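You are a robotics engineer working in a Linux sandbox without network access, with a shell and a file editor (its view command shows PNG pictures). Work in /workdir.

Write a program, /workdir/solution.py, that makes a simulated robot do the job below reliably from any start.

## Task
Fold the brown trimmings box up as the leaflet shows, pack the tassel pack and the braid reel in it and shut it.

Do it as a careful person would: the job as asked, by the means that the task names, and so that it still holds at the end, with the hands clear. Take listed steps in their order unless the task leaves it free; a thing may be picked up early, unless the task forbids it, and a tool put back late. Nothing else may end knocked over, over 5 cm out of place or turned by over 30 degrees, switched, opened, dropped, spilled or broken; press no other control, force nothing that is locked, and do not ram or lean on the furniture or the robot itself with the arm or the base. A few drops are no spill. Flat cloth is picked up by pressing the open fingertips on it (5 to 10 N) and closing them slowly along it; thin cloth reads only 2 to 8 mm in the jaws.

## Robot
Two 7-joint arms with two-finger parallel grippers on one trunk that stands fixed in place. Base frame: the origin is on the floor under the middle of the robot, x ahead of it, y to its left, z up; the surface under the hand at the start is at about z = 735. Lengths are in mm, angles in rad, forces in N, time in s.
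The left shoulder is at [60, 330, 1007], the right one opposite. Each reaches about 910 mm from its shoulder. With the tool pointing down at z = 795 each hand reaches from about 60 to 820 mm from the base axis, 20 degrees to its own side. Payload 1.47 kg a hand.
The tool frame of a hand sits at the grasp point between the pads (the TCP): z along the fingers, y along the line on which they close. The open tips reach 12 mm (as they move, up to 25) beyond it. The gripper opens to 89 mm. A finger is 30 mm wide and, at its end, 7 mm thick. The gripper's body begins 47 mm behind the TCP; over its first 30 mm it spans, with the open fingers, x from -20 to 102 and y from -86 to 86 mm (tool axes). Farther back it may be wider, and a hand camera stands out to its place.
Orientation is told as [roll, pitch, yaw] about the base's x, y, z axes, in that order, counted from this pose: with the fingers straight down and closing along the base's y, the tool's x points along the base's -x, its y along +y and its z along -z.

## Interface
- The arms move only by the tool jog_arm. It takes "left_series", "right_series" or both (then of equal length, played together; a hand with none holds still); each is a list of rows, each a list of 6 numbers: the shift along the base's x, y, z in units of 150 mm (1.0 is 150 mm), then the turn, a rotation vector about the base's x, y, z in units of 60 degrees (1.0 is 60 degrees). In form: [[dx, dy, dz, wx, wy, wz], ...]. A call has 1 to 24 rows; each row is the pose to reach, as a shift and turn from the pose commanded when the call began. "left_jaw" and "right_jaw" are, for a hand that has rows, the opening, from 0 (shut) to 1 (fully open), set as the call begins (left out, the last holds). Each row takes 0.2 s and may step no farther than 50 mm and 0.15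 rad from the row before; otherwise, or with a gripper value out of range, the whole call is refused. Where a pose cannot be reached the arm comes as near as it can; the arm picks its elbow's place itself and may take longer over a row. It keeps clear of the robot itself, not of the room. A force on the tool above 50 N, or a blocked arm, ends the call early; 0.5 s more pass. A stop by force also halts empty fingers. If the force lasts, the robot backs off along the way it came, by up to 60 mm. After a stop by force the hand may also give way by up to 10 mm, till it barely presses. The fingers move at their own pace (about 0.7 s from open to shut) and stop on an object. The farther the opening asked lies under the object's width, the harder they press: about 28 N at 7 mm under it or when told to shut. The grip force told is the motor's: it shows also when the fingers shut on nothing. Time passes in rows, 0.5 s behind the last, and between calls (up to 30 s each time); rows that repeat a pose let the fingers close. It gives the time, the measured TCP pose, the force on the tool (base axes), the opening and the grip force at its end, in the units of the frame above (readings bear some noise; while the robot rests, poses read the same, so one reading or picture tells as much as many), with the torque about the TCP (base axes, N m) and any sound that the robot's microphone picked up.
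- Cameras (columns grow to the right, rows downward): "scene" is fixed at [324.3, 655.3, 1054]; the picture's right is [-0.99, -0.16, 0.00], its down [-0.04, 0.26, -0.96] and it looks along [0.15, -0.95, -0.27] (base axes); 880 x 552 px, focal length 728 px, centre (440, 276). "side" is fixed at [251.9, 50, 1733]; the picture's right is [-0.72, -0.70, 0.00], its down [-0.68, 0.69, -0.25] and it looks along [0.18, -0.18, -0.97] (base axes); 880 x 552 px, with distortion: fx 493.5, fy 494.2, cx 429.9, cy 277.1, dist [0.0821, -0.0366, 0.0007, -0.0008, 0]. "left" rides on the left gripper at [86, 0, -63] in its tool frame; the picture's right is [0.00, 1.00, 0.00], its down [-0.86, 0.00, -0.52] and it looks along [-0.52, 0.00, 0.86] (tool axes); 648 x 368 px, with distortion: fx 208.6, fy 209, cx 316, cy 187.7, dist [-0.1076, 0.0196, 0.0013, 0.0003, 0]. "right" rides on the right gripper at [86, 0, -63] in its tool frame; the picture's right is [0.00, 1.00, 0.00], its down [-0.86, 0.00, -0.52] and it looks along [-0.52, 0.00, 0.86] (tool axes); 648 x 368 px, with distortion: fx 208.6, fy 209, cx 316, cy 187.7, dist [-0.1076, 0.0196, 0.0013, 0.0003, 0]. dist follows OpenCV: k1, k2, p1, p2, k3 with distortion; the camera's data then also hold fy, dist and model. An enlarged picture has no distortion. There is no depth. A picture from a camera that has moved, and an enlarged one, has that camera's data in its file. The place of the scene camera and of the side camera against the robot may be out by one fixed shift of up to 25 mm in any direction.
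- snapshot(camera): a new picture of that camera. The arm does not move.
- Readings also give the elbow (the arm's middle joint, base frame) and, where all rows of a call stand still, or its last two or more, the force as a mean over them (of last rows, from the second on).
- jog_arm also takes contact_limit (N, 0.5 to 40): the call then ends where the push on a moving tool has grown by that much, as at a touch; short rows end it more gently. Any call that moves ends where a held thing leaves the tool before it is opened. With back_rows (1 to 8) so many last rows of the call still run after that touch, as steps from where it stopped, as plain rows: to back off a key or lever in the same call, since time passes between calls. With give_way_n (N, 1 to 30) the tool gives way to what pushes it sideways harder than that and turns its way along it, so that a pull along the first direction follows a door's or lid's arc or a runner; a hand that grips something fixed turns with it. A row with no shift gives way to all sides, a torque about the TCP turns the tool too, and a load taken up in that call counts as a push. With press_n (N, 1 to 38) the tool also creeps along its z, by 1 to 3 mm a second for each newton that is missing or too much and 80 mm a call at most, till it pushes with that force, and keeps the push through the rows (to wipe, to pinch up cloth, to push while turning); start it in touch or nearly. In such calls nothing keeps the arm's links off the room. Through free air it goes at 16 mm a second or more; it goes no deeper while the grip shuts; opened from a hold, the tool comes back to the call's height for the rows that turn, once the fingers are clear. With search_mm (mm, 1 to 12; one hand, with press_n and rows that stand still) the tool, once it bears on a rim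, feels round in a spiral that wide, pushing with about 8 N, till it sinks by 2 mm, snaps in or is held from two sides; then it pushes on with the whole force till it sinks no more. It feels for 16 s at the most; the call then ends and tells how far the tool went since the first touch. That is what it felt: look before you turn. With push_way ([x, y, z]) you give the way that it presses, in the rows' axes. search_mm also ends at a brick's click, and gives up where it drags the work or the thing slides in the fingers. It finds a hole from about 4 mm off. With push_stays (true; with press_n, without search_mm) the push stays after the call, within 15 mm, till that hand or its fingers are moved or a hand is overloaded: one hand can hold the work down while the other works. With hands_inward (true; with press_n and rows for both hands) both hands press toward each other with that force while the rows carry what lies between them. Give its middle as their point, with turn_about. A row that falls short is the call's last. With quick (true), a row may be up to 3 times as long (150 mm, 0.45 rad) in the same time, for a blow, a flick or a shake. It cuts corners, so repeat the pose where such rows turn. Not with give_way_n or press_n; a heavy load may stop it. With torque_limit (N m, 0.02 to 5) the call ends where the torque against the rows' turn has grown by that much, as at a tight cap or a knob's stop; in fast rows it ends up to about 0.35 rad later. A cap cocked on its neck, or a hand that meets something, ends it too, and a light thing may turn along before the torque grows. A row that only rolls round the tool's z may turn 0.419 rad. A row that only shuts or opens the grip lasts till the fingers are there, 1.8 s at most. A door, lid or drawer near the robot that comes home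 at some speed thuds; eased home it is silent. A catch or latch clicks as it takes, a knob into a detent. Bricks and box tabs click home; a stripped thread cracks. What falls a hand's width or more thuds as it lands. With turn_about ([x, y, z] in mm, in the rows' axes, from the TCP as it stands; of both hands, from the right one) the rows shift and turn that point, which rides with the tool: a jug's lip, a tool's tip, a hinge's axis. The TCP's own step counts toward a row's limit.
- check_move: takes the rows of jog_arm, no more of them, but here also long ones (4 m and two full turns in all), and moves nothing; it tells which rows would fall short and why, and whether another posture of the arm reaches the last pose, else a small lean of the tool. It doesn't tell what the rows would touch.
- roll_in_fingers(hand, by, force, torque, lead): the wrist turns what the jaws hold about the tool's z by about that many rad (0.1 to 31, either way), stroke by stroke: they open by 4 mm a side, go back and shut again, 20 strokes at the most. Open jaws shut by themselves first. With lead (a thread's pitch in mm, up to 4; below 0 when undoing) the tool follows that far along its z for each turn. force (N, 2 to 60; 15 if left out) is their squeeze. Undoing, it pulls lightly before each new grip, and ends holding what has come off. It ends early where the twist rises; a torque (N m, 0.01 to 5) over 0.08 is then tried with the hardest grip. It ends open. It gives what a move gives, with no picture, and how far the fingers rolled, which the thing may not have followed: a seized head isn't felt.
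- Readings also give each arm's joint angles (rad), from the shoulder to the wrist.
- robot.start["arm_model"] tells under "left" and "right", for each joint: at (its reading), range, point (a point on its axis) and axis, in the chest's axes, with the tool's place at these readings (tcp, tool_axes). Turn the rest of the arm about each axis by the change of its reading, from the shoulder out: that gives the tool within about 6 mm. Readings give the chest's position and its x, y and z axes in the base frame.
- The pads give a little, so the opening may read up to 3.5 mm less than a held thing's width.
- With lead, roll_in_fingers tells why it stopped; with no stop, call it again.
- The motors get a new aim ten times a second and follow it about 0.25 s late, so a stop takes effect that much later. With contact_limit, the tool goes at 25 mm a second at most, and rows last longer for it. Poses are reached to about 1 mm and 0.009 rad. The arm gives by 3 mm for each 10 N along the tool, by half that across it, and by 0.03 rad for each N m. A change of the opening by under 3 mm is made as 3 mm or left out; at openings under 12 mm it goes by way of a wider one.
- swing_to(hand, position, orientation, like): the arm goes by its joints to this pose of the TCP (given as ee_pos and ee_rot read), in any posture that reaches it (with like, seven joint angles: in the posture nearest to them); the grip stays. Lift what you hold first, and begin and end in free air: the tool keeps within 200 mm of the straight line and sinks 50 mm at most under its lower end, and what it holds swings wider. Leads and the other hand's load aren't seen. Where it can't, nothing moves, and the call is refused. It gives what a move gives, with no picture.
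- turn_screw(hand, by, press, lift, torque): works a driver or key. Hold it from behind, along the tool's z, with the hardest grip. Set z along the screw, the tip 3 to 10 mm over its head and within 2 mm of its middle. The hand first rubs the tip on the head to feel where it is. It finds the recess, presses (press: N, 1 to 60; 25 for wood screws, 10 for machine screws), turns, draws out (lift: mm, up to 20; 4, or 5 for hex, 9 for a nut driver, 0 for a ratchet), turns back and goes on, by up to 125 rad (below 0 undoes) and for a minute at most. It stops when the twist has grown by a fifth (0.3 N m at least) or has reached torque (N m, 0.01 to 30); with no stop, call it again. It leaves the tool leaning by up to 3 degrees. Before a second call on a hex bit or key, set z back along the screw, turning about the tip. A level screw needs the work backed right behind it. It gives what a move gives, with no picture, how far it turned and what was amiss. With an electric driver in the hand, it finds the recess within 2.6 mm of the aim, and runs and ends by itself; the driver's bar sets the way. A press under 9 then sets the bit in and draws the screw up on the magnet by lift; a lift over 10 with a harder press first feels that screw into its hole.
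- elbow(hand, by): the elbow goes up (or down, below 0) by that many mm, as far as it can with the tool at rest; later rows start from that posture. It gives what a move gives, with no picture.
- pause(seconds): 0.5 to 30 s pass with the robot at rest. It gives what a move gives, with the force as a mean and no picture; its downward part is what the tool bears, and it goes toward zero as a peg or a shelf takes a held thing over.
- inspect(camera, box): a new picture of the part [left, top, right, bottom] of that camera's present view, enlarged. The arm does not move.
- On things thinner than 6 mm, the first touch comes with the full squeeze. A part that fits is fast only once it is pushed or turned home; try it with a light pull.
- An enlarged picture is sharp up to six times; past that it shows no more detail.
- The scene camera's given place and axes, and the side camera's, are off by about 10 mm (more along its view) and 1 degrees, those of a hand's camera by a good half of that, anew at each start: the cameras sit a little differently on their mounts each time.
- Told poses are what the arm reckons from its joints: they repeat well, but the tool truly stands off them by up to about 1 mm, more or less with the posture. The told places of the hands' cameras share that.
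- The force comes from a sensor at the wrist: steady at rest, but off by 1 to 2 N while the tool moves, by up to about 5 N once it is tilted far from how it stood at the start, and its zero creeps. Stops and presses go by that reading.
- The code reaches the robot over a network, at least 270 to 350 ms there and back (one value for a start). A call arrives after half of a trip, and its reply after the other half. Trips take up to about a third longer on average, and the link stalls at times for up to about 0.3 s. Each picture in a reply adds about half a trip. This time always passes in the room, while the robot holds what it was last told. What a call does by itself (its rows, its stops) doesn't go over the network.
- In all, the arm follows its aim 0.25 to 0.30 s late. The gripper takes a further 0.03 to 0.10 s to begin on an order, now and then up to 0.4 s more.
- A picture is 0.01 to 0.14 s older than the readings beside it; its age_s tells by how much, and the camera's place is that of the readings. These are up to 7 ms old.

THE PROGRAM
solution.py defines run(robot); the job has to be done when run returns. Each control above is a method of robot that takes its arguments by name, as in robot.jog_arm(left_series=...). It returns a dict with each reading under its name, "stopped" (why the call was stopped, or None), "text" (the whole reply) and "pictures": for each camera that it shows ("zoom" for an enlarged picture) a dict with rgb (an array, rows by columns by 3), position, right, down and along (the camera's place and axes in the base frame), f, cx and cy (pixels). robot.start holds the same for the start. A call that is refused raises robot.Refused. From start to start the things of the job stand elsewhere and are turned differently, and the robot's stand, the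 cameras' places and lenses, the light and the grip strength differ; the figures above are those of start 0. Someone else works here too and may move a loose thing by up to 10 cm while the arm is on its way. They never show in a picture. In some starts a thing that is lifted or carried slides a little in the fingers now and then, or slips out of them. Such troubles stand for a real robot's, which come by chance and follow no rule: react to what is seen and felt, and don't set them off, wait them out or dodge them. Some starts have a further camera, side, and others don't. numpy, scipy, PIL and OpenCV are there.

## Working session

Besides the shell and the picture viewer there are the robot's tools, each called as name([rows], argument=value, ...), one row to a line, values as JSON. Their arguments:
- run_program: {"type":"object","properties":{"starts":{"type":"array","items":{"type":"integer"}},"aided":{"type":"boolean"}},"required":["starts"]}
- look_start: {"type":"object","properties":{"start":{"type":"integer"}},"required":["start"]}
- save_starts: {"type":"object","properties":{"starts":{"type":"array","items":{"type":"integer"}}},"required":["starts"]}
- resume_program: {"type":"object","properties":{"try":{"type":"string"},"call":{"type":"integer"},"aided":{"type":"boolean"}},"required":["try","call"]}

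Start 0 reads:
time: 0.0
left_ee_pos: [512.5, 81.5, 976.2]
left_ee_rot: [0.0, 0.0, 0.0]
left_wrist_force: [0.0, 0.0, 0.0]
left_wrist_torque: [0.0, 0.0, 0.0]
left_gripper_width: 88.8
left_grip_force: 0.2
left_joint angles: [0.072, 0.166, 0.463, 1.833, -0.08, 1.162, -2.581]
left_elbow: [153.0, 300.0, 1288.0]
right_ee_pos: [403.2, -336.4, 1063.0]
right_ee_rot: [-0.005, -0.002, 0.0]
right_wrist_force: [0.0, 0.0, 0.0]
right_wrist_torque: [0.0, 0.0, 0.0]
right_gripper_width: 88.8
right_grip_force: 0.1
right_joint angles: [-0.977, -0.661, 0.695, 2.187, 0.401, 1.496, 2.716]
right_elbow: [5.0, -188.2, 1263.2]
chest position: [-0.1, -0.2, 1007.2]
chest axes: [[1.0, 0.0004, 0.0], [-0.0004, 1.0, 0.0], [0.0, 0.0, 1.0]]
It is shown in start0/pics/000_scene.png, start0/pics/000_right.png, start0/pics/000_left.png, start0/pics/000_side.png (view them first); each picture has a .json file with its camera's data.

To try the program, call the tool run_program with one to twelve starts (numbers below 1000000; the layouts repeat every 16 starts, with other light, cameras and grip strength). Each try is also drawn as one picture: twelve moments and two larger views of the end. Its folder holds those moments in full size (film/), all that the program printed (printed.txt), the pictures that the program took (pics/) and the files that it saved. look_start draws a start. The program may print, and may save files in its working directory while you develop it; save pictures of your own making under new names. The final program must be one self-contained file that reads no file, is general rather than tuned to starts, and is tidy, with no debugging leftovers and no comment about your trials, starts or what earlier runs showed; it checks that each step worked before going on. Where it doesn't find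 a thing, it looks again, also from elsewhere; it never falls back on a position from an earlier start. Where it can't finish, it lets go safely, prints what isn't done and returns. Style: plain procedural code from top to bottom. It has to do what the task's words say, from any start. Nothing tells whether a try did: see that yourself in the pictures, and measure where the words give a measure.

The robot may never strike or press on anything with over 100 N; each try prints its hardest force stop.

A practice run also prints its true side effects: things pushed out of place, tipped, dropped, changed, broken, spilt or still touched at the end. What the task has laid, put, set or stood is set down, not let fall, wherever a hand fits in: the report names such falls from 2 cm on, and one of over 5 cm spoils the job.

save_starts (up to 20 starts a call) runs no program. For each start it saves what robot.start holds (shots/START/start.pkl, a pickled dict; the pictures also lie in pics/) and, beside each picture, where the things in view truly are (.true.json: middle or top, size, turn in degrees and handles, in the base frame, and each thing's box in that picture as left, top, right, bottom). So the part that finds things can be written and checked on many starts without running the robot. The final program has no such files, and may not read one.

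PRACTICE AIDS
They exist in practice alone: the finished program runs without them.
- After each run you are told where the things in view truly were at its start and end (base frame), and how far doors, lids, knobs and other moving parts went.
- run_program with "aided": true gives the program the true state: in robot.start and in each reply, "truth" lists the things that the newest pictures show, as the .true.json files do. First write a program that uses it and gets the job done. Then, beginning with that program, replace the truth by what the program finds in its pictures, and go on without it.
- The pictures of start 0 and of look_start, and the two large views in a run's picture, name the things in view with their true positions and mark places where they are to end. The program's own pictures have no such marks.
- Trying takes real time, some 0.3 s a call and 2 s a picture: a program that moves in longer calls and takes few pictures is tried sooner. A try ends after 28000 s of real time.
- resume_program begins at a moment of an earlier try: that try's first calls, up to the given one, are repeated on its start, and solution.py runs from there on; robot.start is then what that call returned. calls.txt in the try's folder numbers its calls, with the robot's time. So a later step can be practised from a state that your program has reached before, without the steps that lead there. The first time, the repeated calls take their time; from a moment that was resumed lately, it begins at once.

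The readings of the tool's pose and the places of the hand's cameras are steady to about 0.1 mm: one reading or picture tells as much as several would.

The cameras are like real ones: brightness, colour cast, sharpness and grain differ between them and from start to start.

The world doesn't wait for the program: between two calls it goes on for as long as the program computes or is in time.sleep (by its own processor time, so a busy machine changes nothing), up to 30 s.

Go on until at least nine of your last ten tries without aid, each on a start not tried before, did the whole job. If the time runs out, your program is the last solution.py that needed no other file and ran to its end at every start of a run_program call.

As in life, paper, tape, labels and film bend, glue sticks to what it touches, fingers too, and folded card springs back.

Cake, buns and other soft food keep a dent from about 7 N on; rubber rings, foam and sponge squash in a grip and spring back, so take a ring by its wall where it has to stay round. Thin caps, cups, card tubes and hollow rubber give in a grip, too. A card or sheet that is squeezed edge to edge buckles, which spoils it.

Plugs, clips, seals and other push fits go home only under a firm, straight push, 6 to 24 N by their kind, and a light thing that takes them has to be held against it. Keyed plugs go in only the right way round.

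```bash
cd /workdir; ls -laR . | head -60; cat start0/pics/*.json; nproc; free -g
```

```text
.:
total 16
drwxr-xr-x  4 agent agent 4096 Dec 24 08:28 .
drwxr-xr-x 22 root  root  4096 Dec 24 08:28 ..
drwxr-xr-x  2 agent agent 4096 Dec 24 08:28 pics
drwxr-xr-x  3 agent agent 4096 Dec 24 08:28 start0

./pics:
total 8
drwxr-xr-x 2 agent agent 4096 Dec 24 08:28 .
drwxr-xr-x 4 agent agent 4096 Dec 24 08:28 ..

./start0:
total 12
drwxr-xr-x 3 agent agent 4096 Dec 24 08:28 .
drwxr-xr-x 4 agent agent 4096 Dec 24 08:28 ..
drwxr-xr-x 2 agent agent 4096 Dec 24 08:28 pics

./start0/pics:
total 2068
drwxr-xr-x 2 agent agent   4096 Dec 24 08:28 .
drwxr-xr-x 3 agent agent   4096 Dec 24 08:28 ..
-rw-r--r-- 1 agent agent    271 Jan  1  1970 000_left.json
-rw-r--r-- 1 agent agent 346209 Jan  1  1970 000_left.png
-rw-r--r-- 1 agent agent    274 Jan  1  1970 000_right.json
-rw-r--r-- 1 agent agent 303884 Jan  1  1970 000_right.png
-rw-r--r-- 1 agent agent    197 Jan  1  1970 000_scene.json
-rw-r--r-- 1 agent agent 680453 Jan  1  1970 000_scene.png
-rw-r--r-- 1 agent agent    274 Jan  1  1970 000_side.json
-rw-r--r-- 1 agent agent 750463 Jan  1  1970 000_side.png
{"position": [425.3, 81.4, 1038.5], "right": [-0.0012, 1.0, -0.0014], "down": [0.8556, 0.0018, 0.5178], "along": [0.5178, -0.0005, -0.8556], "f": 208.6, "cx": 316.0, "cy": 187.7, "fy": 209.0, "dist": [-0.1076, 0.0196, 0.0013, 0.0003, 0], "model": "radial", "age_s": 0.04}{"position": [316.4, -336.9, 1126.0], "right": [-0.0012, 1.0, -0.0062], "down": [0.8545, 0.0042, 0.5193], "along": [0.5194, -0.0047, -0.8545], "f": 208.6, "cx": 316.0, "cy": 187.7, "fy": 209.0, "dist": [-0.1076, 0.0196, 0.0013, 0.0003, 0], "model": "radial", "age_s": 0.025}{"position": [324.3, 655.3, 1054.0], "right": [-0.9879, -0.1552, 0.0], "down": [-0.0416, 0.2644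, -0.9635], "along": [0.1496, -0.9518, -0.2677], "f": 728.5, "cx": 440.0, "cy": 276.0, "age_s": 0.046}{"position": [251.9, 50.0, 1733.0], "right": [-0.7162, -0.6979, 0.0], "down": [-0.6754, 0.6931, -0.252], "along": [0.1758, -0.1805, -0.9677], "f": 493.5, "cx": 429.9, "cy": 277.1, "fy": 494.2, "dist": [0.0821, -0.0366, 0.0007, -0.0008, 0], "model": "radial", "age_s": 0.041}2
               total        used        free      shared  buff/cache   available
Mem:               3           0           3           0           0           3
Swap:              0           0           0
```

View /workdir/start0/pics/000_scene.png

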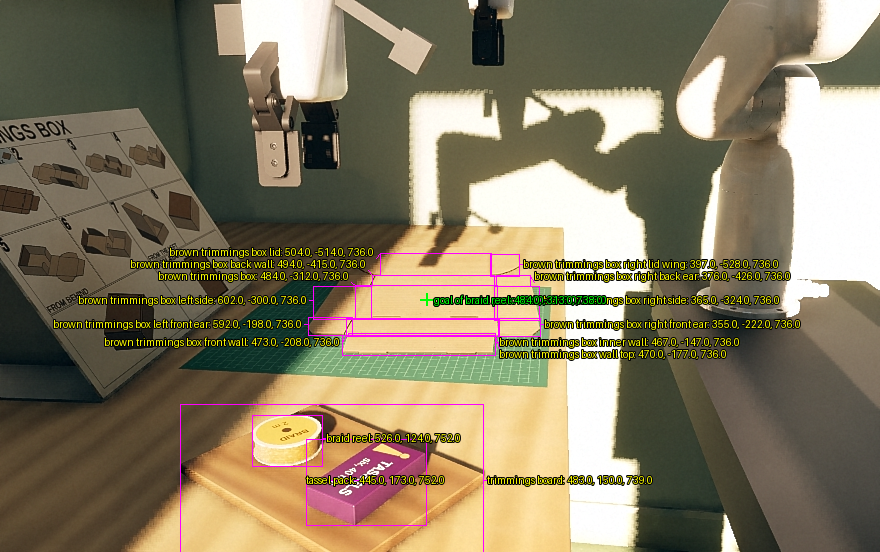

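View /workdir/start0/pics/000_side.png

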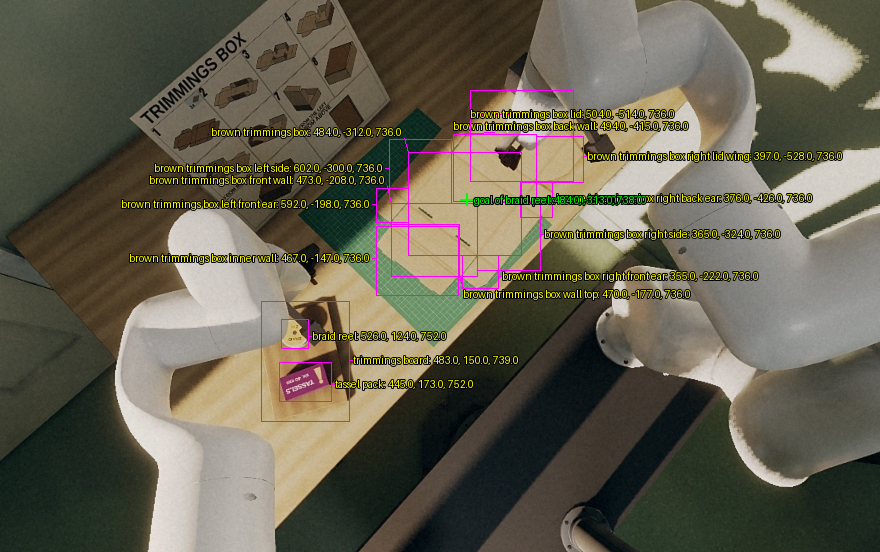

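View /workdir/start0/pics/000_left.png

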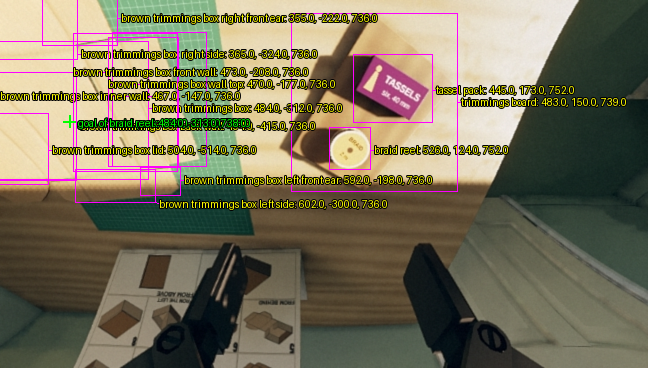

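View /workdir/start0/pics/000_right.png

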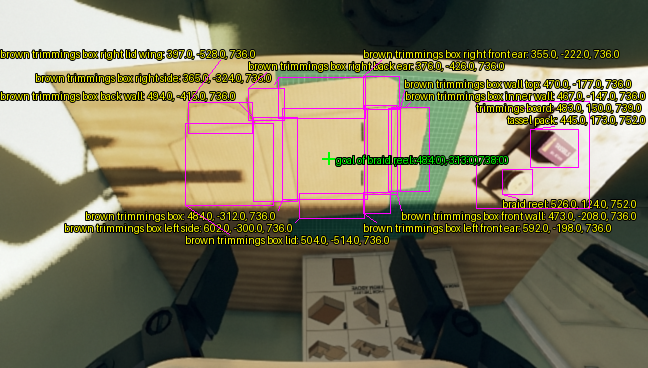

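save_starts(starts=[0,1,2,3,4,5,6,7,8,9,10,11,12,13,14,15])

```text
shots/0: start.pkl, pics/000_scene.true.json, pics/000_right.true.json, pics/000_left.true.json, pics/000_side.true.json
shots/1: start.pkl, pics/000_scene.true.json, pics/000_right.true.json, pics/000_left.true.json, pics/000_side.true.json
shots/2: start.pkl, pics/000_scene.true.json, pics/000_right.true.json, pics/000_left.true.json, pics/000_side.true.json
shots/3: start.pkl, pics/000_scene.true.json, pics/000_right.true.json, pics/000_left.true.json, pics/000_side.true.json
shots/4: start.pkl, pics/000_scene.true.json, pics/000_right.true.json, pics/000_left.true.json, pics/000_side.true.json
shots/5: start.pkl, pics/000_scene.true.json, pics/000_right.true.json, pics/000_left.true.json, pics/000_side.true.json
shots/6: start.pkl, pics/000_scene.true.json, pics/000_right.true.json, pics/000_left.true.json, pics/000_side.true.json
shots/7: start.pkl, pics/000_scene.true.json, pics/000_right.true.json, pics/000_left.true.json, pics/000_side.true.json
shots/8: start.pkl, pics/000_scene.true.json, pics/000_right.true.json, pics/000_left.true.json, pics/000_side.true.json
shots/9: start.pkl, pics/000_scene.true.json, pics/000_right.true.json, pics/000_left.true.json, pics/000_side.true.json
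shots/10: start.pkl, pics/000_scene.true.json, pics/000_right.true.json, pics/000_left.true.json, pics/000_side.true.json
shots/11: start.pkl, pics/000_scene.true.json, pics/000_right.true.json, pics/000_left.true.json, pics/000_side.true.json
shots/12: start.pkl, pics/000_scene.true.json, pics/000_right.true.json, pics/000_left.true.json, pics/000_side.true.json
shots/13: start.pkl, pics/000_scene.true.json, pics/000_right.true.json, pics/000_left.true.json, pics/000_side.true.json
shots/14: start.pkl, pics/000_scene.true.json, pics/000_right.true.json, pics/000_left.true.json, pics/000_side.true.json
shots/15: start.pkl, pics/000_scene.true.json, pics/000_right.true.json, pics/000_left.true.json, pics/000_side.true.json
```

```bash
cd /workdir; ls shots/0 shots/0/pics; cat shots/0/pics/000_scene.true.json; echo; python3 -c "
import pickle
s=pickle.load(open('shots/0/start.pkl','rb'))
for k,v in s.items():
    if k=='pictures':
        for c,p in v.items(): print(c,{a:(b if a!='rgb' else b.shape) for a,b in p.items()})
    else: print(k,':',v)
"; python3 -V; pip list 2>/dev/null
```

```text
shots/0:
pics
start.pkl

shots/0/pics:
000_left.json
000_left.png
000_left.true.json
000_right.json
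000_right.png
000_right.true.json
000_scene.json
000_scene.png
000_scene.true.json
000_side.json
000_side.png
000_side.true.json
{"time_s": 0.0, "things": [{"name": "brown trimmings box", "centre": [484.0, -312.0, 736.0], "size": [183.0, 153.0, 3.0], "yaw": -174.0, "tilt": 0, "foot_top_z": [735.0, 738.0], "box": [355, 285, 497, 319]}, {"name": "tassel pack", "centre": [445.0, 173.0, 752.0], "size": [85.0, 45.0, 16.0], "yaw": 65.0, "tilt": 0, "foot_top_z": [744.0, 760.0], "box": [306, 439, 426, 525]}, {"name": "brown trimmings box inside", "top": [484.0, -313.0, 738.0], "size": [156.0, 116.0], "yaw": -174.0}, {"name": "braid reel", "centre": [526.0, 124.0, 752.0], "size": [56.0, 56.0, 17.0], "yaw": 49.0, "tilt": 0, "foot_top_z": [744.0, 761.0], "box": [252, 415, 322, 466]}, {"name": "trimmings board", "centre": [483.0, 150.0, 739.0], "size": [140.0, 200.0, 9.0], "yaw": 59.0, "tilt": 0, "foot_top_z": [735.0, 744.0], "box": [180, 404, 483, 552]}, {"name": "brown trimmings box right side", "centre": [365.0, -324.0, 736.0], "moves": "turns", "axis": [-0.1, 0.99, 0.0], "pivot": [393.0, -321.0, 736.0], "now": -0.0, "shut_open": [90.0, 0.0], "box": [494, 286, 539, 320]}, {"name": "brown trimmings box inner wall", "centre": [467.0, -147.0, 736.0], "handles": [[465.0, -128.0, 736.0]], "moves": "turns", "axis": [0.99, 0.1, 0.0], "pivot": [470.0, -174.0, 736.0], "now": 0.0, "shut_open": [90.0, 0.0], "box": [342, 335, 495, 355]}, {"name": "brown trimmings box right back ear", "centre": [376.0, -426.0, 736.0], "handles": [[382.0, -448.0, 736.0]], "moves": "turns", "axis": [-0.99, -0.1, 0.0], "pivot": [372.0, -397.0, 736.0], "now": 0.0, "shut_open": [90.0, 0.0], "box": [496, 275, 530, 286]}, {"name": "brown trimmings box back wall", "centre": [494.0, -415.0, 736.0], "moves": "turns", "axis":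 [-0.99, -0.1, 0.0], "pivot": [491.0, -388.0, 736.0], "now": -0.0, "shut_open": [90.0, 0.0], "box": [372, 275, 494, 285]}, {"name": "brown trimmings box right front ear", "centre": [355.0, -222.0, 736.0], "handles": [[357.0, -199.0, 736.0]], "moves": "turns", "axis": [0.99, 0.1, 0.0], "pivot": [357.0, -251.0, 736.0], "now": -0.0, "shut_open": [90.0, 0.0], "box": [499, 318, 540, 336]}, {"name": "brown trimmings box wall top", "centre": [470.0, -177.0, 736.0], "moves": "turns", "axis": [0.99, 0.1, 0.0], "pivot": [470.0, -181.0, 736.0], "now": -0.0, "shut_open": [90.0, 0.0], "box": [348, 333, 495, 336]}, {"name": "brown trimmings box front wall", "centre": [473.0, -208.0, 736.0], "moves": "turns", "axis": [0.99, 0.1, 0.0], "pivot": [476.0, -235.0, 736.0], "now": -0.0, "shut_open": [90.0, 0.0], "box": [346, 318, 498, 336]}, {"name": "brown trimmings box left front ear", "centre": [592.0, -198.0, 736.0], "handles": [[579.0, -176.0, 736.0]], "moves": "turns", "axis": [0.99, 0.1, 0.0], "pivot": [595.0, -227.0, 736.0], "now": -0.0, "shut_open": [90.0, 0.0], "box": [308, 317, 352, 335]}, {"name": "brown trimmings box right lid wing", "centre": [397.0, -528.0, 736.0], "handles": [[380.0, -543.0, 736.0]], "moves": "turns", "axis": [-0.1, 0.99, 0.0], "pivot": [418.0, -523.0, 736.0], "now": 0.0, "shut_open": [90.0, 0.0], "box": [490, 254, 519, 276]}, {"name": "brown trimmings box left side", "centre": [602.0, -300.0, 736.0], "moves": "turns", "axis": [0.1, -0.99, 0.0], "pivot": [575.0, -302.0, 736.0], "now": -0.0, "shut_open": [90.0, 0.0], "box": [313, 286, 371, 319]}, {"name": "brown trimmings box lid", "centre": [504.0, -514.0, 736.0], "moves": "turns", "axis": [-0.99, -0.1, 0.0], "pivot": [497.0, -443.0, 736.0], "now": 0.0, "shut_open": [90.0, 0.0], "box": [380, 253, 491, 275]}]}
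stopped : None
text : time: 0.0
left_ee_pos: [512.5, 81.5, 976.2]
left_ee_rot: [0.0, 0.0, 0.0]
left_wrist_force: [0.0, 0.0, 0.0]
left_wrist_torque: [0.0, 0.0, 0.0]
left_gripper_width: 88.8
left_grip_force: 0.2
left_joint angles: [0.072, 0.166, 0.463, 1.833, -0.08, 1.162, -2.581]
left_elbow: [153.0, 300.0, 1288.0]
right_ee_pos: [403.2, -336.4, 1063.0]
right_ee_rot: [-0.005, -0.002, 0.0]
right_wrist_force: [0.0, 0.0, 0.0]
right_wrist_torque: [0.0, 0.0, 0.0]
right_gripper_width: 88.8
right_grip_force: 0.1
right_joint angles: [-0.977, -0.661, 0.695, 2.187, 0.401, 1.496, 2.716]
right_elbow: [5.0, -188.2, 1263.2]
chest position: [-0.1, -0.2, 1007.2]
chest axes: [[1.0, 0.0004, 0.0], [-0.0004, 1.0, 0.0], [0.0, 0.0, 1.0]]
time : 0.0
left_ee_pos : [512.5, 81.5, 976.2]
left_ee_rot : [0.0, 0.0, 0.0]
left_wrist_force : [0.0, 0.0, 0.0]
left_wrist_torque : [0.0, 0.0, 0.0]
left_gripper_width : 88.8
left_grip_force : 0.2
left_joint angles : [0.072, 0.166, 0.463, 1.833, -0.08, 1.162, -2.581]
left_elbow : [153.0, 300.0, 1288.0]
right_ee_pos : [403.2, -336.4, 1063.0]
right_ee_rot : [-0.005, -0.002, 0.0]
right_wrist_force : [0.0, 0.0, 0.0]
right_wrist_torque : [0.0, 0.0, 0.0]
right_gripper_width : 88.8
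right_grip_force : 0.1
right_joint angles : [-0.977, -0.661, 0.695, 2.187, 0.401, 1.496, 2.716]
right_elbow : [5.0, -188.2, 1263.2]
chest position : [-0.1, -0.2, 1007.2]
chest axes : [[1.0, 0.0004, 0.0], [-0.0004, 1.0, 0.0], [0.0, 0.0, 1.0]]
scene {'position': array([ 324.3,  655.3, 1054. ]), 'right': array([-0.9879, -0.1552,  0.    ]), 'down': array([-0.0416,  0.2644, -0.9635]), 'along': array([ 0.1496, -0.9518, -0.2677]), 'f': 728.5, 'cx': 440.0, 'cy': 276.0, 'age_s': 0.046, 'rgb': (552, 880, 3)}
right {'position': array([ 316.4, -336.9, 1126. ]), 'right': array([-0.0012,  1.    , -0.0062]), 'down': array([0.8545, 0.0042, 0.5193]), 'along': array([ 0.5194, -0.0047, -0.8545]), 'f': 208.6, 'cx': 316.0, 'cy': 187.7, 'fy': 209.0, 'dist': array([-0.1076,  0.0196,  0.0013,  0.0003,  0.    ]), 'model': 'radial', 'age_s': 0.025, 'rgb': (368, 648, 3)}
left {'position': array([ 425.3,   81.4, 1038.5]), 'right': array([-0.0012,  1.    , -0.0014]), 'down': array([0.8556, 0.0018, 0.5178]), 'along': array([ 5.178e-01, -5.000e-04, -8.556e-01]), 'f': 208.6, 'cx': 316.0, 'cy': 187.7, 'fy': 209.0, 'dist': array([-0.1076,  0.0196,  0.0013,  0.0003,  0.    ]), 'model': 'radial', 'age_s': 0.04, 'rgb': (368, 648, 3)}
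side {'position': array([ 251.9,   50. , 1733. ]), 'right': array([-0.7162, -0.6979,  0.    ]), 'down': array([-0.6754,  0.6931, -0.252 ]), 'along': array([ 0.1758, -0.1805, -0.9677]), 'f': 493.5, 'cx': 429.9, 'cy': 277.1, 'fy': 494.2, 'dist': array([ 0.0821, -0.0366,  0.0007, -0.0008,  0.    ]), 'model': 'radial', 'age_s': 0.041, 'rgb': (552, 880, 3)}
arm_model : {'left': {'at': [0.07069, 0.16581, 0.46321, 1.8319, -0.08029, 1.16256, -2.58082], 'range': [[-3.05433, 3.05433], [-2.02458, 2.05949], [-3.05433, 3.05433], [-0.05236, 3.15905], [-3.05433, 3.05433], [-1.65806, 3.10669], [-3.05433, 3.05433]], 'point': [[60.0, 330.0, 0.0], [60.0, 330.0, 0.0], [108.2, 326.6, 289.0], [152.8, 299.9, 281.2], [448.3, 121.8, 216.1], [448.3, 121.8, 216.1], [512.7, 81.4, 119.1]], 'axis': [[0.0, 0.0, -1.0], [0.0707, 0.9975, 0.0], [-0.1646, 0.0117, -0.9863], [0.5028, 0.8612, -0.0737], [-0.7773, 0.4879, 0.3972], [0.5316, 0.847, -0.0001], [0.0003, -0.0001, 1.0]], 'slides': [False, False, False, False, False, False, False], 'tcp': [512.6, 81.4, -30.7], 'tool_axes': [[-1.0, -0.0003, 0.0003], [-0.0003, 1.0, 0.0001], [-0.0003, 0.0001, -1.0]]}, 'right': {'at': [-0.97791, -0.66113, 0.69516, 2.1869, 0.40177, 1.49557, 2.71503], 'range': [[-3.05433, 3.05433], [-2.02458, 2.05949], [-3.05433, 3.05433], [-0.05236, 3.15905], [-3.05433, 3.05433], [-1.65806, 3.10669], [-3.05433, 3.05433]], 'point': [[60.0, -330.0, 0.0], [60.0, -330.0, 0.0], [-40.5, -180.8, 231.3], [5.2, -188.4, 256.0], [333.5, -304.0, 302.6], [333.5, -304.0, 302.6], [402.9, -335.8, 205.9]], 'axis': [[0.0, 0.0, 1.0], [0.8294, 0.5587, 0.0], [-0.343, 0.5092, 0.7893], [0.3545, 0.8484, -0.3932], [0.9082, -0.4125, -0.0713], [0.4133, 0.9106, -0.0034], [0.0021, -0.0047, -1.0]], 'slides': [False, False, False, False, False, False, False], 'tcp': [403.2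, -336.5, 56.1], 'tool_axes': [[-1.0, -0.0004, -0.0021], [-0.0004, 1.0, -0.0047], [0.0021, -0.0047, -1.0]]}}
Python 3.13.15
```

```bash
cd /workdir; cat > tr.py <<'E'
import json,glob,pickle,sys
def truth(n):
    d={}
    for f in glob.glob(f'shots/{n}/pics/*.true.json'):
        for t in json.load(open(f))['things']: d[t['name']]=t
    return d
if __name__=='__main__':
  for n in range(16):
    d=truth(n); s=pickle.load(open(f'shots/{n}/start.pkl','rb'))
    print('==',n, s['left_ee_pos'],s['right_ee_pos'],s['chest position'], s['pictures']['scene']['position'], s['pictures'].get('side',{}).get('position'))
    for k,t in d.items():
        if 'moves' not in t: print('  ',k,{a:b for a,b in t.items() if a not in('name','box')})
    print('   ',[k.replace('brown trimmings box ','') for k,t in d.items() if 'moves' in t])
E
python3 tr.py; python3 -c "
import importlib
for m in ['mujoco','matplotlib','numba','skimage','sklearn','torch','pybullet','cv2','scipy']:
    try: print(m, importlib.import_module(m).__version__)
    except Exception as e: print(m,'no')
"; which gcc g++ cc
```

```text
== 0 [512.5, 81.5, 976.2] [403.2, -336.4, 1063.0] [-0.1, -0.2, 1007.2] [ 324.3  655.3 1054. ] [ 251.9   50.  1733. ]
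   brown trimmings box {'centre': [484.0, -312.0, 736.0], 'size': [183.0, 153.0, 3.0], 'yaw': -174.0, 'tilt': 0, 'foot_top_z': [735.0, 738.0]}
   tassel pack {'centre': [445.0, 173.0, 752.0], 'size': [85.0, 45.0, 16.0], 'yaw': 65.0, 'tilt': 0, 'foot_top_z': [744.0, 760.0]}
   brown trimmings box inside {'top': [484.0, -313.0, 738.0], 'size': [156.0, 116.0], 'yaw': -174.0}
   braid reel {'centre': [526.0, 124.0, 752.0], 'size': [56.0, 56.0, 17.0], 'yaw': 49.0, 'tilt': 0, 'foot_top_z': [744.0, 761.0]}
   trimmings board {'centre': [483.0, 150.0, 739.0], 'size': [140.0, 200.0, 9.0], 'yaw': 59.0, 'tilt': 0, 'foot_top_z': [735.0, 744.0]}
    ['right side', 'inner wall', 'right back ear', 'back wall', 'right front ear', 'wall top', 'front wall', 'left front ear', 'right lid wing', 'left side', 'lid']
== 1 [443.3, 133.4, 1031.3] [402.7, -227.5, 1044.8] [-0.0, -0.0, 1007.0] [ 202.7  673.7 1068.6] [ 723.6 -143.9 1802.9]
   brown trimmings box {'centre': [443.0, -253.0, 736.0], 'size': [183.0, 153.0, 3.0], 'yaw': 166.0, 'tilt': 0, 'foot_top_z': [735.0, 738.0]}
   tassel pack {'centre': [501.0, 98.0, 752.0], 'size': [85.0, 45.0, 16.0], 'yaw': -112.0, 'tilt': 0, 'foot_top_z': [744.0, 760.0]}
   brown trimmings box inside {'top': [443.0, -255.0, 738.0], 'size': [156.0, 116.0], 'yaw': 166.0}
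   braid reel {'centre': [417.0, 143.0, 752.0], 'size': [56.0, 56.0, 17.0], 'yaw': -128.0, 'tilt': 0, 'foot_top_z': [744.0, 761.0]}
   trimmings board {'centre': [461.0, 119.0, 739.0], 'size': [140.0, 200.0, 9.0], 'yaw': -118.0, 'tilt': 0, 'foot_top_z': [735.0, 744.0]}
    ['right side', 'front wall', 'right front ear', 'back wall', 'wall top', 'right back ear', 'inner wall', 'left side', 'left front ear', 'left back ear', 'lid']
== 2 [418.8, 196.9, 1062.7] [424.6, -183.9, 1067.8] [0.1, -0.0, 1006.8] [ 152.7  642.  1120.2] [ 614.9  -18.1 1734.3]
   brown trimmings box {'centre': [489.0, -171.0, 736.0], 'size': [183.0, 153.0, 3.0], 'yaw': -179.0, 'tilt': 0, 'foot_top_z': [735.0, 738.0]}
   tassel pack {'centre': [478.0, 175.0, 752.0], 'size': [85.0, 45.0, 16.0], 'yaw': -101.0, 'tilt': 0, 'foot_top_z': [744.0, 760.0]}
   brown trimmings box inside {'top': [489.0, -173.0, 738.0], 'size': [156.0, 116.0], 'yaw': -179.0}
   braid reel {'centre': [387.0, 204.0, 752.0], 'size': [56.0, 56.0, 17.0], 'yaw': -117.0, 'tilt': 0, 'foot_top_z': [744.0, 761.0]}
   trimmings board {'centre': [435.0, 189.0, 739.0], 'size': [140.0, 200.0, 9.0], 'yaw': -107.0, 'tilt': 0, 'foot_top_z': [735.0, 744.0]}
    ['right side', 'right back ear', 'back wall', 'right front ear', 'front wall', 'wall top', 'left side', 'inner wall', 'right lid wing', 'lid', 'left back ear']
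== 3 [384.8, 71.4, 1069.3] [396.0, -355.3, 1077.6] [-0.2, 0.0, 1007.0] [  55.9  539.5 1186.7] [ 170.4   71.1 1698.5]
   brown trimmings box {'centre': [395.0, -239.0, 736.0], 'size': [183.0, 153.0, 3.0], 'yaw': -166.0, 'tilt': 0, 'foot_top_z': [735.0, 738.0]}
   tassel pack {'centre': [330.0, 106.0, 752.0], 'size': [85.0, 45.0, 16.0], 'yaw': 101.0, 'tilt': 0, 'foot_top_z': [744.0, 760.0]}
   brown trimmings box inside {'top': [396.0, -240.0, 738.0], 'size': [156.0, 116.0], 'yaw': -166.0}
   braid reel {'centre': [425.0, 114.0, 752.0], 'size': [56.0, 56.0, 17.0], 'yaw': 85.0, 'tilt': 0, 'foot_top_z': [744.0, 761.0]}
   trimmings board {'centre': [375.0, 110.0, 739.0], 'size': [140.0, 200.0, 9.0], 'yaw': 95.0, 'tilt': 0, 'foot_top_z': [735.0, 744.0]}
    ['back wall', 'right back ear', 'lid', 'right lid wing', 'inner wall', 'right side', 'left back ear', 'wall top', 'left lid wing', 'left side', 'lid flap']
== 4 [393.8, 242.8, 1053.8] [423.1, -187.9, 1032.0] [0.0, 0.0, 1006.9] [  90.5  726.  1099. ] [ 161.2  -61.5 1746.3]
   brown trimmings box {'centre': [386.0, -117.0, 736.0], 'size': [183.0, 153.0, 3.0], 'yaw': -167.0, 'tilt': 0, 'foot_top_z': [735.0, 738.0]}
   tassel pack {'centre': [429.0, 203.0, 752.0], 'size': [85.0, 45.0, 16.0], 'yaw': -153.0, 'tilt': 0, 'foot_top_z': [744.0, 760.0]}
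   brown trimmings box inside {'top': [386.0, -119.0, 738.0], 'size': [156.0, 116.0], 'yaw': -167.0}
   braid reel {'centre': [394.0, 291.0, 752.0], 'size': [56.0, 56.0, 17.0], 'yaw': -169.0, 'tilt': 0, 'foot_top_z': [744.0, 761.0]}
   trimmings board {'centre': [412.0, 245.0, 739.0], 'size': [140.0, 200.0, 9.0], 'yaw': -159.0, 'tilt': 0, 'foot_top_z': [735.0, 744.0]}
    ['back wall', 'left back ear', 'left side', 'lid', 'right back ear', 'left lid wing', 'right side', 'right lid wing', 'front wall', 'left front ear', 'wall top']
== 5 [515.4, 252.4, 979.4] [549.8, -330.4, 978.7] [0.1, -0.0, 1006.9] [ 512.3  715.7 1126.8] [ 214.8  -97.9 1747.9]
   brown trimmings box {'centre': [334.0, -139.0, 736.0], 'size': [183.0, 153.0, 3.0], 'yaw': -165.0, 'tilt': 0, 'foot_top_z': [735.0, 738.0]}
   tassel pack {'centre': [401.0, 252.0, 752.0], 'size': [85.0, 45.0, 16.0], 'yaw': -19.0, 'tilt': 0, 'foot_top_z': [744.0, 760.0]}
   brown trimmings box inside {'top': [334.0, -140.0, 738.0], 'size': [156.0, 116.0], 'yaw': -165.0}
   braid reel {'centre': [360.0, 166.0, 752.0], 'size': [56.0, 56.0, 17.0], 'yaw': -35.0, 'tilt': 0, 'foot_top_z': [744.0, 761.0]}
   box folding leaflet {'centre': [725.0, -187.0, 868.0], 'size': [420.0, 193.0, 265.0], 'yaw': -85.0, 'tilt': 0, 'foot_top_z': [735.0, 1000.0]}
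   trimmings board {'centre': [382.0, 212.0, 739.0], 'size': [140.0, 200.0, 9.0], 'yaw': -25.0, 'tilt': 0, 'foot_top_z': [735.0, 744.0]}
    ['left lid wing', 'left back ear', 'lid', 'lid flap', 'back wall', 'left side', 'right lid wing', 'left front ear', 'right back ear', 'inner wall']
== 6 [447.5, 119.3, 1034.7] [421.2, -192.9, 1068.6] [-0.0, -0.1, 1007.2] [ 588.4  735.4 1149.4] [ 254.   -23.1 1783.9]
   brown trimmings box {'centre': [410.0, -179.0, 736.0], 'size': [183.0, 153.0, 3.0], 'yaw': -146.0, 'tilt': 0, 'foot_top_z': [735.0, 738.0]}
   tassel pack {'centre': [372.0, 194.0, 752.0], 'size': [85.0, 45.0, 16.0], 'yaw': 124.0, 'tilt': 0, 'foot_top_z': [744.0, 760.0]}
   brown trimmings box inside {'top': [411.0, -181.0, 738.0], 'size': [156.0, 116.0], 'yaw': -146.0}
   braid reel {'centre': [456.0, 238.0, 752.0], 'size': [56.0, 56.0, 17.0], 'yaw': 108.0, 'tilt': 0, 'foot_top_z': [744.0, 761.0]}
   trimmings board {'centre': [412.0, 215.0, 739.0], 'size': [140.0, 200.0, 9.0], 'yaw': 118.0, 'tilt': 0, 'foot_top_z': [735.0, 744.0]}
    ['left front ear', 'back wall', 'left side', 'front wall', 'right side', 'left back ear', 'right back ear', 'inner wall', 'wall top', 'right front ear', 'lid']
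== 7 [425.0, 183.2, 1038.7] [455.6, -190.2, 970.7] [0.0, -0.1, 1006.9] [ 360.4 1111.7 1116.7] [ 785.8 -136.3 2144.1]
   brown trimmings box {'centre': [475.0, -208.0, 736.0], 'size': [183.0, 153.0, 3.0], 'yaw': -169.0, 'tilt': 0, 'foot_top_z': [735.0, 738.0]}
   tassel pack {'centre': [471.0, 204.0, 752.0], 'size': [85.0, 45.0, 16.0], 'yaw': -91.0, 'tilt': 0, 'foot_top_z': [744.0, 760.0]}
   brown trimmings box inside {'top': [475.0, -209.0, 738.0], 'size': [156.0, 116.0], 'yaw': -169.0}
   braid reel {'centre': [377.0, 216.0, 752.0], 'size': [56.0, 56.0, 17.0], 'yaw': -107.0, 'tilt': 0, 'foot_top_z': [744.0, 761.0]}
   trimmings board {'centre': [426.0, 210.0, 739.0], 'size': [140.0, 200.0, 9.0], 'yaw': -97.0, 'tilt': 0, 'foot_top_z': [735.0, 744.0]}
    ['front wall', 'right side', 'wall top', 'back wall', 'right front ear', 'left side', 'inner wall', 'left front ear', 'right back ear', 'left back ear', 'lid']
== 8 [440.1, 143.1, 1047.0] [440.5, -142.4, 996.4] [0.1, -0.0, 1006.9] [  33.3  623.7 1210.8] [ 182.5  -51.  1734.4]
   brown trimmings box {'centre': [360.0, -148.0, 736.0], 'size': [183.0, 153.0, 3.0], 'yaw': 176.0, 'tilt': 0, 'foot_top_z': [735.0, 738.0]}
   tassel pack {'centre': [472.0, 211.0, 752.0], 'size': [85.0, 45.0, 16.0], 'yaw': -116.0, 'tilt': 0, 'foot_top_z': [744.0, 760.0]}
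   brown trimmings box inside {'top': [360.0, -150.0, 738.0], 'size': [156.0, 116.0], 'yaw': 176.0}
   braid reel {'centre': [391.0, 262.0, 752.0], 'size': [56.0, 56.0, 17.0], 'yaw': -132.0, 'tilt': 0, 'foot_top_z': [744.0, 761.0]}
   trimmings board {'centre': [434.0, 235.0, 739.0], 'size': [140.0, 200.0, 9.0], 'yaw': -122.0, 'tilt': 0, 'foot_top_z': [735.0, 744.0]}
   box folding leaflet {'centre': [735.0, -96.0, 868.0], 'size': [420.0, 193.0, 265.0], 'yaw': -79.0, 'tilt': 0, 'foot_top_z': [735.0, 1000.0]}
    ['left side', 'left front ear', 'left back ear', 'front wall', 'back wall', 'wall top', 'inner wall', 'right side', 'right front ear', 'left lid wing']
== 9 [412.9, 208.6, 1044.1] [443.2, -133.2, 1010.5] [0.0, -0.1, 1007.1] [ 539.5  735.7 1208.2] [  41.2  123.8 2006.9]
   brown trimmings box {'centre': [430.0, -73.0, 736.0], 'size': [183.0, 153.0, 3.0], 'yaw': 166.0, 'tilt': 0, 'foot_top_z': [735.0, 738.0]}
   tassel pack {'centre': [522.0, 256.0, 752.0], 'size': [85.0, 45.0, 16.0], 'yaw': -104.0, 'tilt': 0, 'foot_top_z': [744.0, 760.0]}
   brown trimmings box inside {'top': [429.0, -75.0, 738.0], 'size': [156.0, 116.0], 'yaw': 166.0}
   braid reel {'centre': [432.0, 288.0, 752.0], 'size': [56.0, 56.0, 17.0], 'yaw': -120.0, 'tilt': 0, 'foot_top_z': [744.0, 761.0]}
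   trimmings board {'centre': [479.0, 271.0, 739.0], 'size': [140.0, 200.0, 9.0], 'yaw': -110.0, 'tilt': 0, 'foot_top_z': [735.0, 744.0]}
    ['back wall', 'left back ear', 'left side', 'lid', 'right back ear', 'right side', 'front wall', 'left lid wing', 'left front ear', 'wall top', 'inner wall']
== 10 [471.2, 311.2, 1043.5] [618.3, -245.4, 992.7] [0.2, -0.0, 1006.9] [ 572.2  775.7 1105.8] [  28.6  324.6 1546.4]
   brown trimmings box {'centre': [417.0, -112.0, 736.0], 'size': [183.0, 153.0, 3.0], 'yaw': -172.0, 'tilt': 0, 'foot_top_z': [735.0, 738.0]}
   tassel pack {'centre': [462.0, 311.0, 752.0], 'size': [85.0, 45.0, 16.0], 'yaw': 28.0, 'tilt': 0, 'foot_top_z': [744.0, 760.0]}
   brown trimmings box inside {'top': [417.0, -113.0, 738.0], 'size': [156.0, 116.0], 'yaw': -172.0}
   braid reel {'centre': [497.0, 223.0, 752.0], 'size': [56.0, 56.0, 17.0], 'yaw': 12.0, 'tilt': 0, 'foot_top_z': [744.0, 761.0]}
   trimmings board {'centre': [479.0, 269.0, 739.0], 'size': [140.0, 200.0, 9.0], 'yaw': 22.0, 'tilt': 0, 'foot_top_z': [735.0, 744.0]}
   box folding leaflet {'centre': [821.0, -58.0, 868.0], 'size': [420.0, 193.0, 265.0], 'yaw': -80.0, 'tilt': 0, 'foot_top_z': [735.0, 1000.0]}
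    ['left back ear', 'left lid wing', 'left side', 'lid', 'back wall', 'lid flap', 'left front ear', 'right lid wing', 'right back ear', 'inner wall']
== 11 [629.6, 209.2, 981.4] [413.5, -207.0, 1053.3] [-0.0, 0.0, 1007.2] [ 258.1  647.5 1109.4] [ 161.7 -152.8 1706.3]
   brown trimmings box {'centre': [377.0, -192.0, 736.0], 'size': [183.0, 153.0, 3.0], 'yaw': 167.0, 'tilt': 0, 'foot_top_z': [735.0, 738.0]}
   tassel pack {'centre': [440.0, 131.0, 752.0], 'size': [85.0, 45.0, 16.0], 'yaw': 135.0, 'tilt': 0, 'foot_top_z': [744.0, 760.0]}
   brown trimmings box inside {'top': [376.0, -193.0, 738.0], 'size': [156.0, 116.0], 'yaw': 167.0}
   braid reel {'centre': [514.0, 191.0, 752.0], 'size': [56.0, 56.0, 17.0], 'yaw': 119.0, 'tilt': 0, 'foot_top_z': [744.0, 761.0]}
   trimmings board {'centre': [476.0, 159.0, 739.0], 'size': [140.0, 200.0, 9.0], 'yaw': 129.0, 'tilt': 0, 'foot_top_z': [735.0, 744.0]}
    ['left side', 'back wall', 'front wall', 'left back ear', 'left front ear', 'wall top', 'right side', 'inner wall', 'right back ear', 'right front ear', 'lid']
== 12 [452.6, 220.3, 1001.2] [436.1, -155.1, 1050.2] [-0.1, 0.0, 1006.9] [  67.3  659.8 1127.1] [ 620.7 -311.1 1747.6]
   brown trimmings box {'centre': [491.0, -186.0, 736.0], 'size': [183.0, 153.0, 3.0], 'yaw': 179.0, 'tilt': 0, 'foot_top_z': [735.0, 738.0]}
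   tassel pack {'centre': [487.0, 220.0, 752.0], 'size': [85.0, 45.0, 16.0], 'yaw': 155.0, 'tilt': 0, 'foot_top_z': [744.0, 760.0]}
   brown trimmings box inside {'top': [491.0, -187.0, 738.0], 'size': [156.0, 116.0], 'yaw': 179.0}
   braid reel {'centre': [536.0, 301.0, 752.0], 'size': [56.0, 56.0, 17.0], 'yaw': 139.0, 'tilt': 0, 'foot_top_z': [744.0, 761.0]}
   trimmings board {'centre': [510.0, 259.0, 739.0], 'size': [140.0, 200.0, 9.0], 'yaw': 149.0, 'tilt': 0, 'foot_top_z': [735.0, 744.0]}
    ['right side', 'front wall', 'right front ear', 'wall top', 'back wall', 'right back ear', 'inner wall', 'left side', 'left front ear', 'left back ear', 'lid']
== 13 [389.3, 42.6, 1049.0] [446.8, -326.0, 1023.8] [0.1, 0.0, 1007.0] [  85.5  579.2 1226.5] [ 174.9   57.9 1709. ]
   brown trimmings box {'centre': [352.0, -225.0, 736.0], 'size': [183.0, 153.0, 3.0], 'yaw': 173.0, 'tilt': 0, 'foot_top_z': [735.0, 738.0]}
   tassel pack {'centre': [342.0, 115.0, 752.0], 'size': [85.0, 45.0, 16.0], 'yaw': 160.0, 'tilt': 0, 'foot_top_z': [744.0, 760.0]}
   brown trimmings box inside {'top': [352.0, -226.0, 738.0], 'size': [156.0, 116.0], 'yaw': 173.0}
   braid reel {'centre': [383.0, 200.0, 752.0], 'size': [56.0, 56.0, 17.0], 'yaw': 144.0, 'tilt': 0, 'foot_top_z': [744.0, 761.0]}
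   trimmings board {'centre': [361.0, 155.0, 739.0], 'size': [140.0, 200.0, 9.0], 'yaw': 154.0, 'tilt': 0, 'foot_top_z': [735.0, 744.0]}
   box folding leaflet {'centre': [718.0, -260.0, 868.0], 'size': [420.0, 193.0, 265.0], 'yaw': -89.0, 'tilt': 0, 'foot_top_z': [735.0, 1000.0]}
    ['left back ear', 'left side', 'back wall', 'left lid wing', 'lid', 'inner wall', 'wall top', 'left front ear', 'front wall', 'right back ear']
== 14 [445.0, 126.5, 1006.4] [466.0, -295.1, 992.4] [0.2, 0.0, 1006.9] [ 201.6  504.3 1165. ] [ 619.3 -125.5 1734.1]
   brown trimmings box {'centre': [532.0, -237.0, 736.0], 'size': [183.0, 153.0, 3.0], 'yaw': -179.0, 'tilt': 0, 'foot_top_z': [735.0, 738.0]}
   tassel pack {'centre': [514.0, 132.0, 752.0], 'size': [85.0, 45.0, 16.0], 'yaw': -14.0, 'tilt': 0, 'foot_top_z': [744.0, 760.0]}
   brown trimmings box inside {'top': [532.0, -239.0, 738.0], 'size': [156.0, 116.0], 'yaw': -179.0}
   braid reel {'centre': [482.0, 43.0, 752.0], 'size': [56.0, 56.0, 17.0], 'yaw': -30.0, 'tilt': 0, 'foot_top_z': [744.0, 761.0]}
   trimmings board {'centre': [499.0, 90.0, 739.0], 'size': [140.0, 200.0, 9.0], 'yaw': -20.0, 'tilt': 0, 'foot_top_z': [735.0, 744.0]}
    ['right back ear', 'right side', 'back wall', 'right lid wing', 'lid', 'right front ear', 'front wall', 'left back ear', 'left side', 'wall top', 'left lid wing']
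== 15 [411.0, 212.3, 1077.4] [447.4, -117.9, 1023.9] [-0.1, 0.1, 1007.1] [ 164.2 1104.  1078.7] [ -99.2  300.7 1501.7]
   brown trimmings box {'centre': [337.0, -110.0, 736.0], 'size': [183.0, 153.0, 3.0], 'yaw': -172.0, 'tilt': 0, 'foot_top_z': [735.0, 738.0]}
   tassel pack {'centre': [381.0, 287.0, 752.0], 'size': [85.0, 45.0, 16.0], 'yaw': 94.0, 'tilt': 0, 'foot_top_z': [744.0, 760.0]}
   brown trimmings box inside {'top': [337.0, -112.0, 738.0], 'size': [156.0, 116.0], 'yaw': -172.0}
   braid reel {'centre': [476.0, 284.0, 752.0], 'size': [56.0, 56.0, 17.0], 'yaw': 78.0, 'tilt': 0, 'foot_top_z': [744.0, 761.0]}
   trimmings board {'centre': [426.0, 286.0, 739.0], 'size': [140.0, 200.0, 9.0], 'yaw': 88.0, 'tilt': 0, 'foot_top_z': [735.0, 744.0]}
   box folding leaflet {'centre': [743.0, -72.0, 868.0], 'size': [420.0, 193.0, 265.0], 'yaw': -78.0, 'tilt': 0, 'foot_top_z': [735.0, 1000.0]}
    ['left side', 'left back ear', 'left front ear', 'back wall', 'front wall', 'left lid wing', 'wall top', 'lid', 'inner wall', 'right side']
mujoco 3.10.0
matplotlib no
numba no
skimage no
sklearn no
torch no
pybullet no
cv2 4.12.0
scipy 1.16.1which: no gcc in (/usr/local/sbin:/usr/local/bin:/usr/sbin:/usr/bin:/sbin:/bin)
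which: no g++ in (/usr/local/sbin:/usr/local/bin:/usr/sbin:/usr/bin:/sbin:/bin)
which: no cc in (/usr/local/sbin:/usr/local/bin:/usr/sbin:/usr/bin:/sbin:/bin)
```

```bash
cd /workdir; cat > mont.py <<'E'
import sys,cv2,numpy as np
def mont(files,out,cols=2,scale=1.0,labels=None):
    ims=[cv2.imread(f) if isinstance(f,str) else f for f in files]
    ims=[cv2.resize(i,None,fx=scale,fy=scale,interpolation=cv2.INTER_AREA if scale<1 else cv2.INTER_CUBIC) for i in ims]
    h=max(i.shape[0] for i in ims); w=max(i.shape[1] for i in ims)
    rows=(len(ims)+cols-1)//cols
    M=np.zeros((rows*h,cols*w,3),np.uint8)
    for k,i in enumerate(ims):
        r,c=divmod(k,cols); M[r*h:r*h+i.shape[0],c*w:c*w+i.shape[1]]=i
        l=labels[k] if labels else (files[k].split('/')[-1] if isinstance(files[k],str) else str(k))
        cv2.putText(M,l,(c*w+4,r*h+14),0,0.45,(0,0,0),3);cv2.putText(M,l,(c*w+4,r*h+14),0,0.45,(0,255,255),1)
    cv2.imwrite(out,M)
if __name__=='__main__':
    mont(sys.argv[4:],sys.argv[1],int(sys.argv[2]),float(sys.argv[3]))
E
mkdir -p v; python3 -c "
from mont import *
mont([f'shots/{n}/pics/000_side.png' for n in range(16)],'v/a.png',4,0.55,[str(n) for n in range(16)])
mont([f'shots/{n}/pics/000_right.png' for n in range(16)],'v/b.png',4,0.7,[str(n) for n in range(16)])
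"
```

```text
(no output)
```

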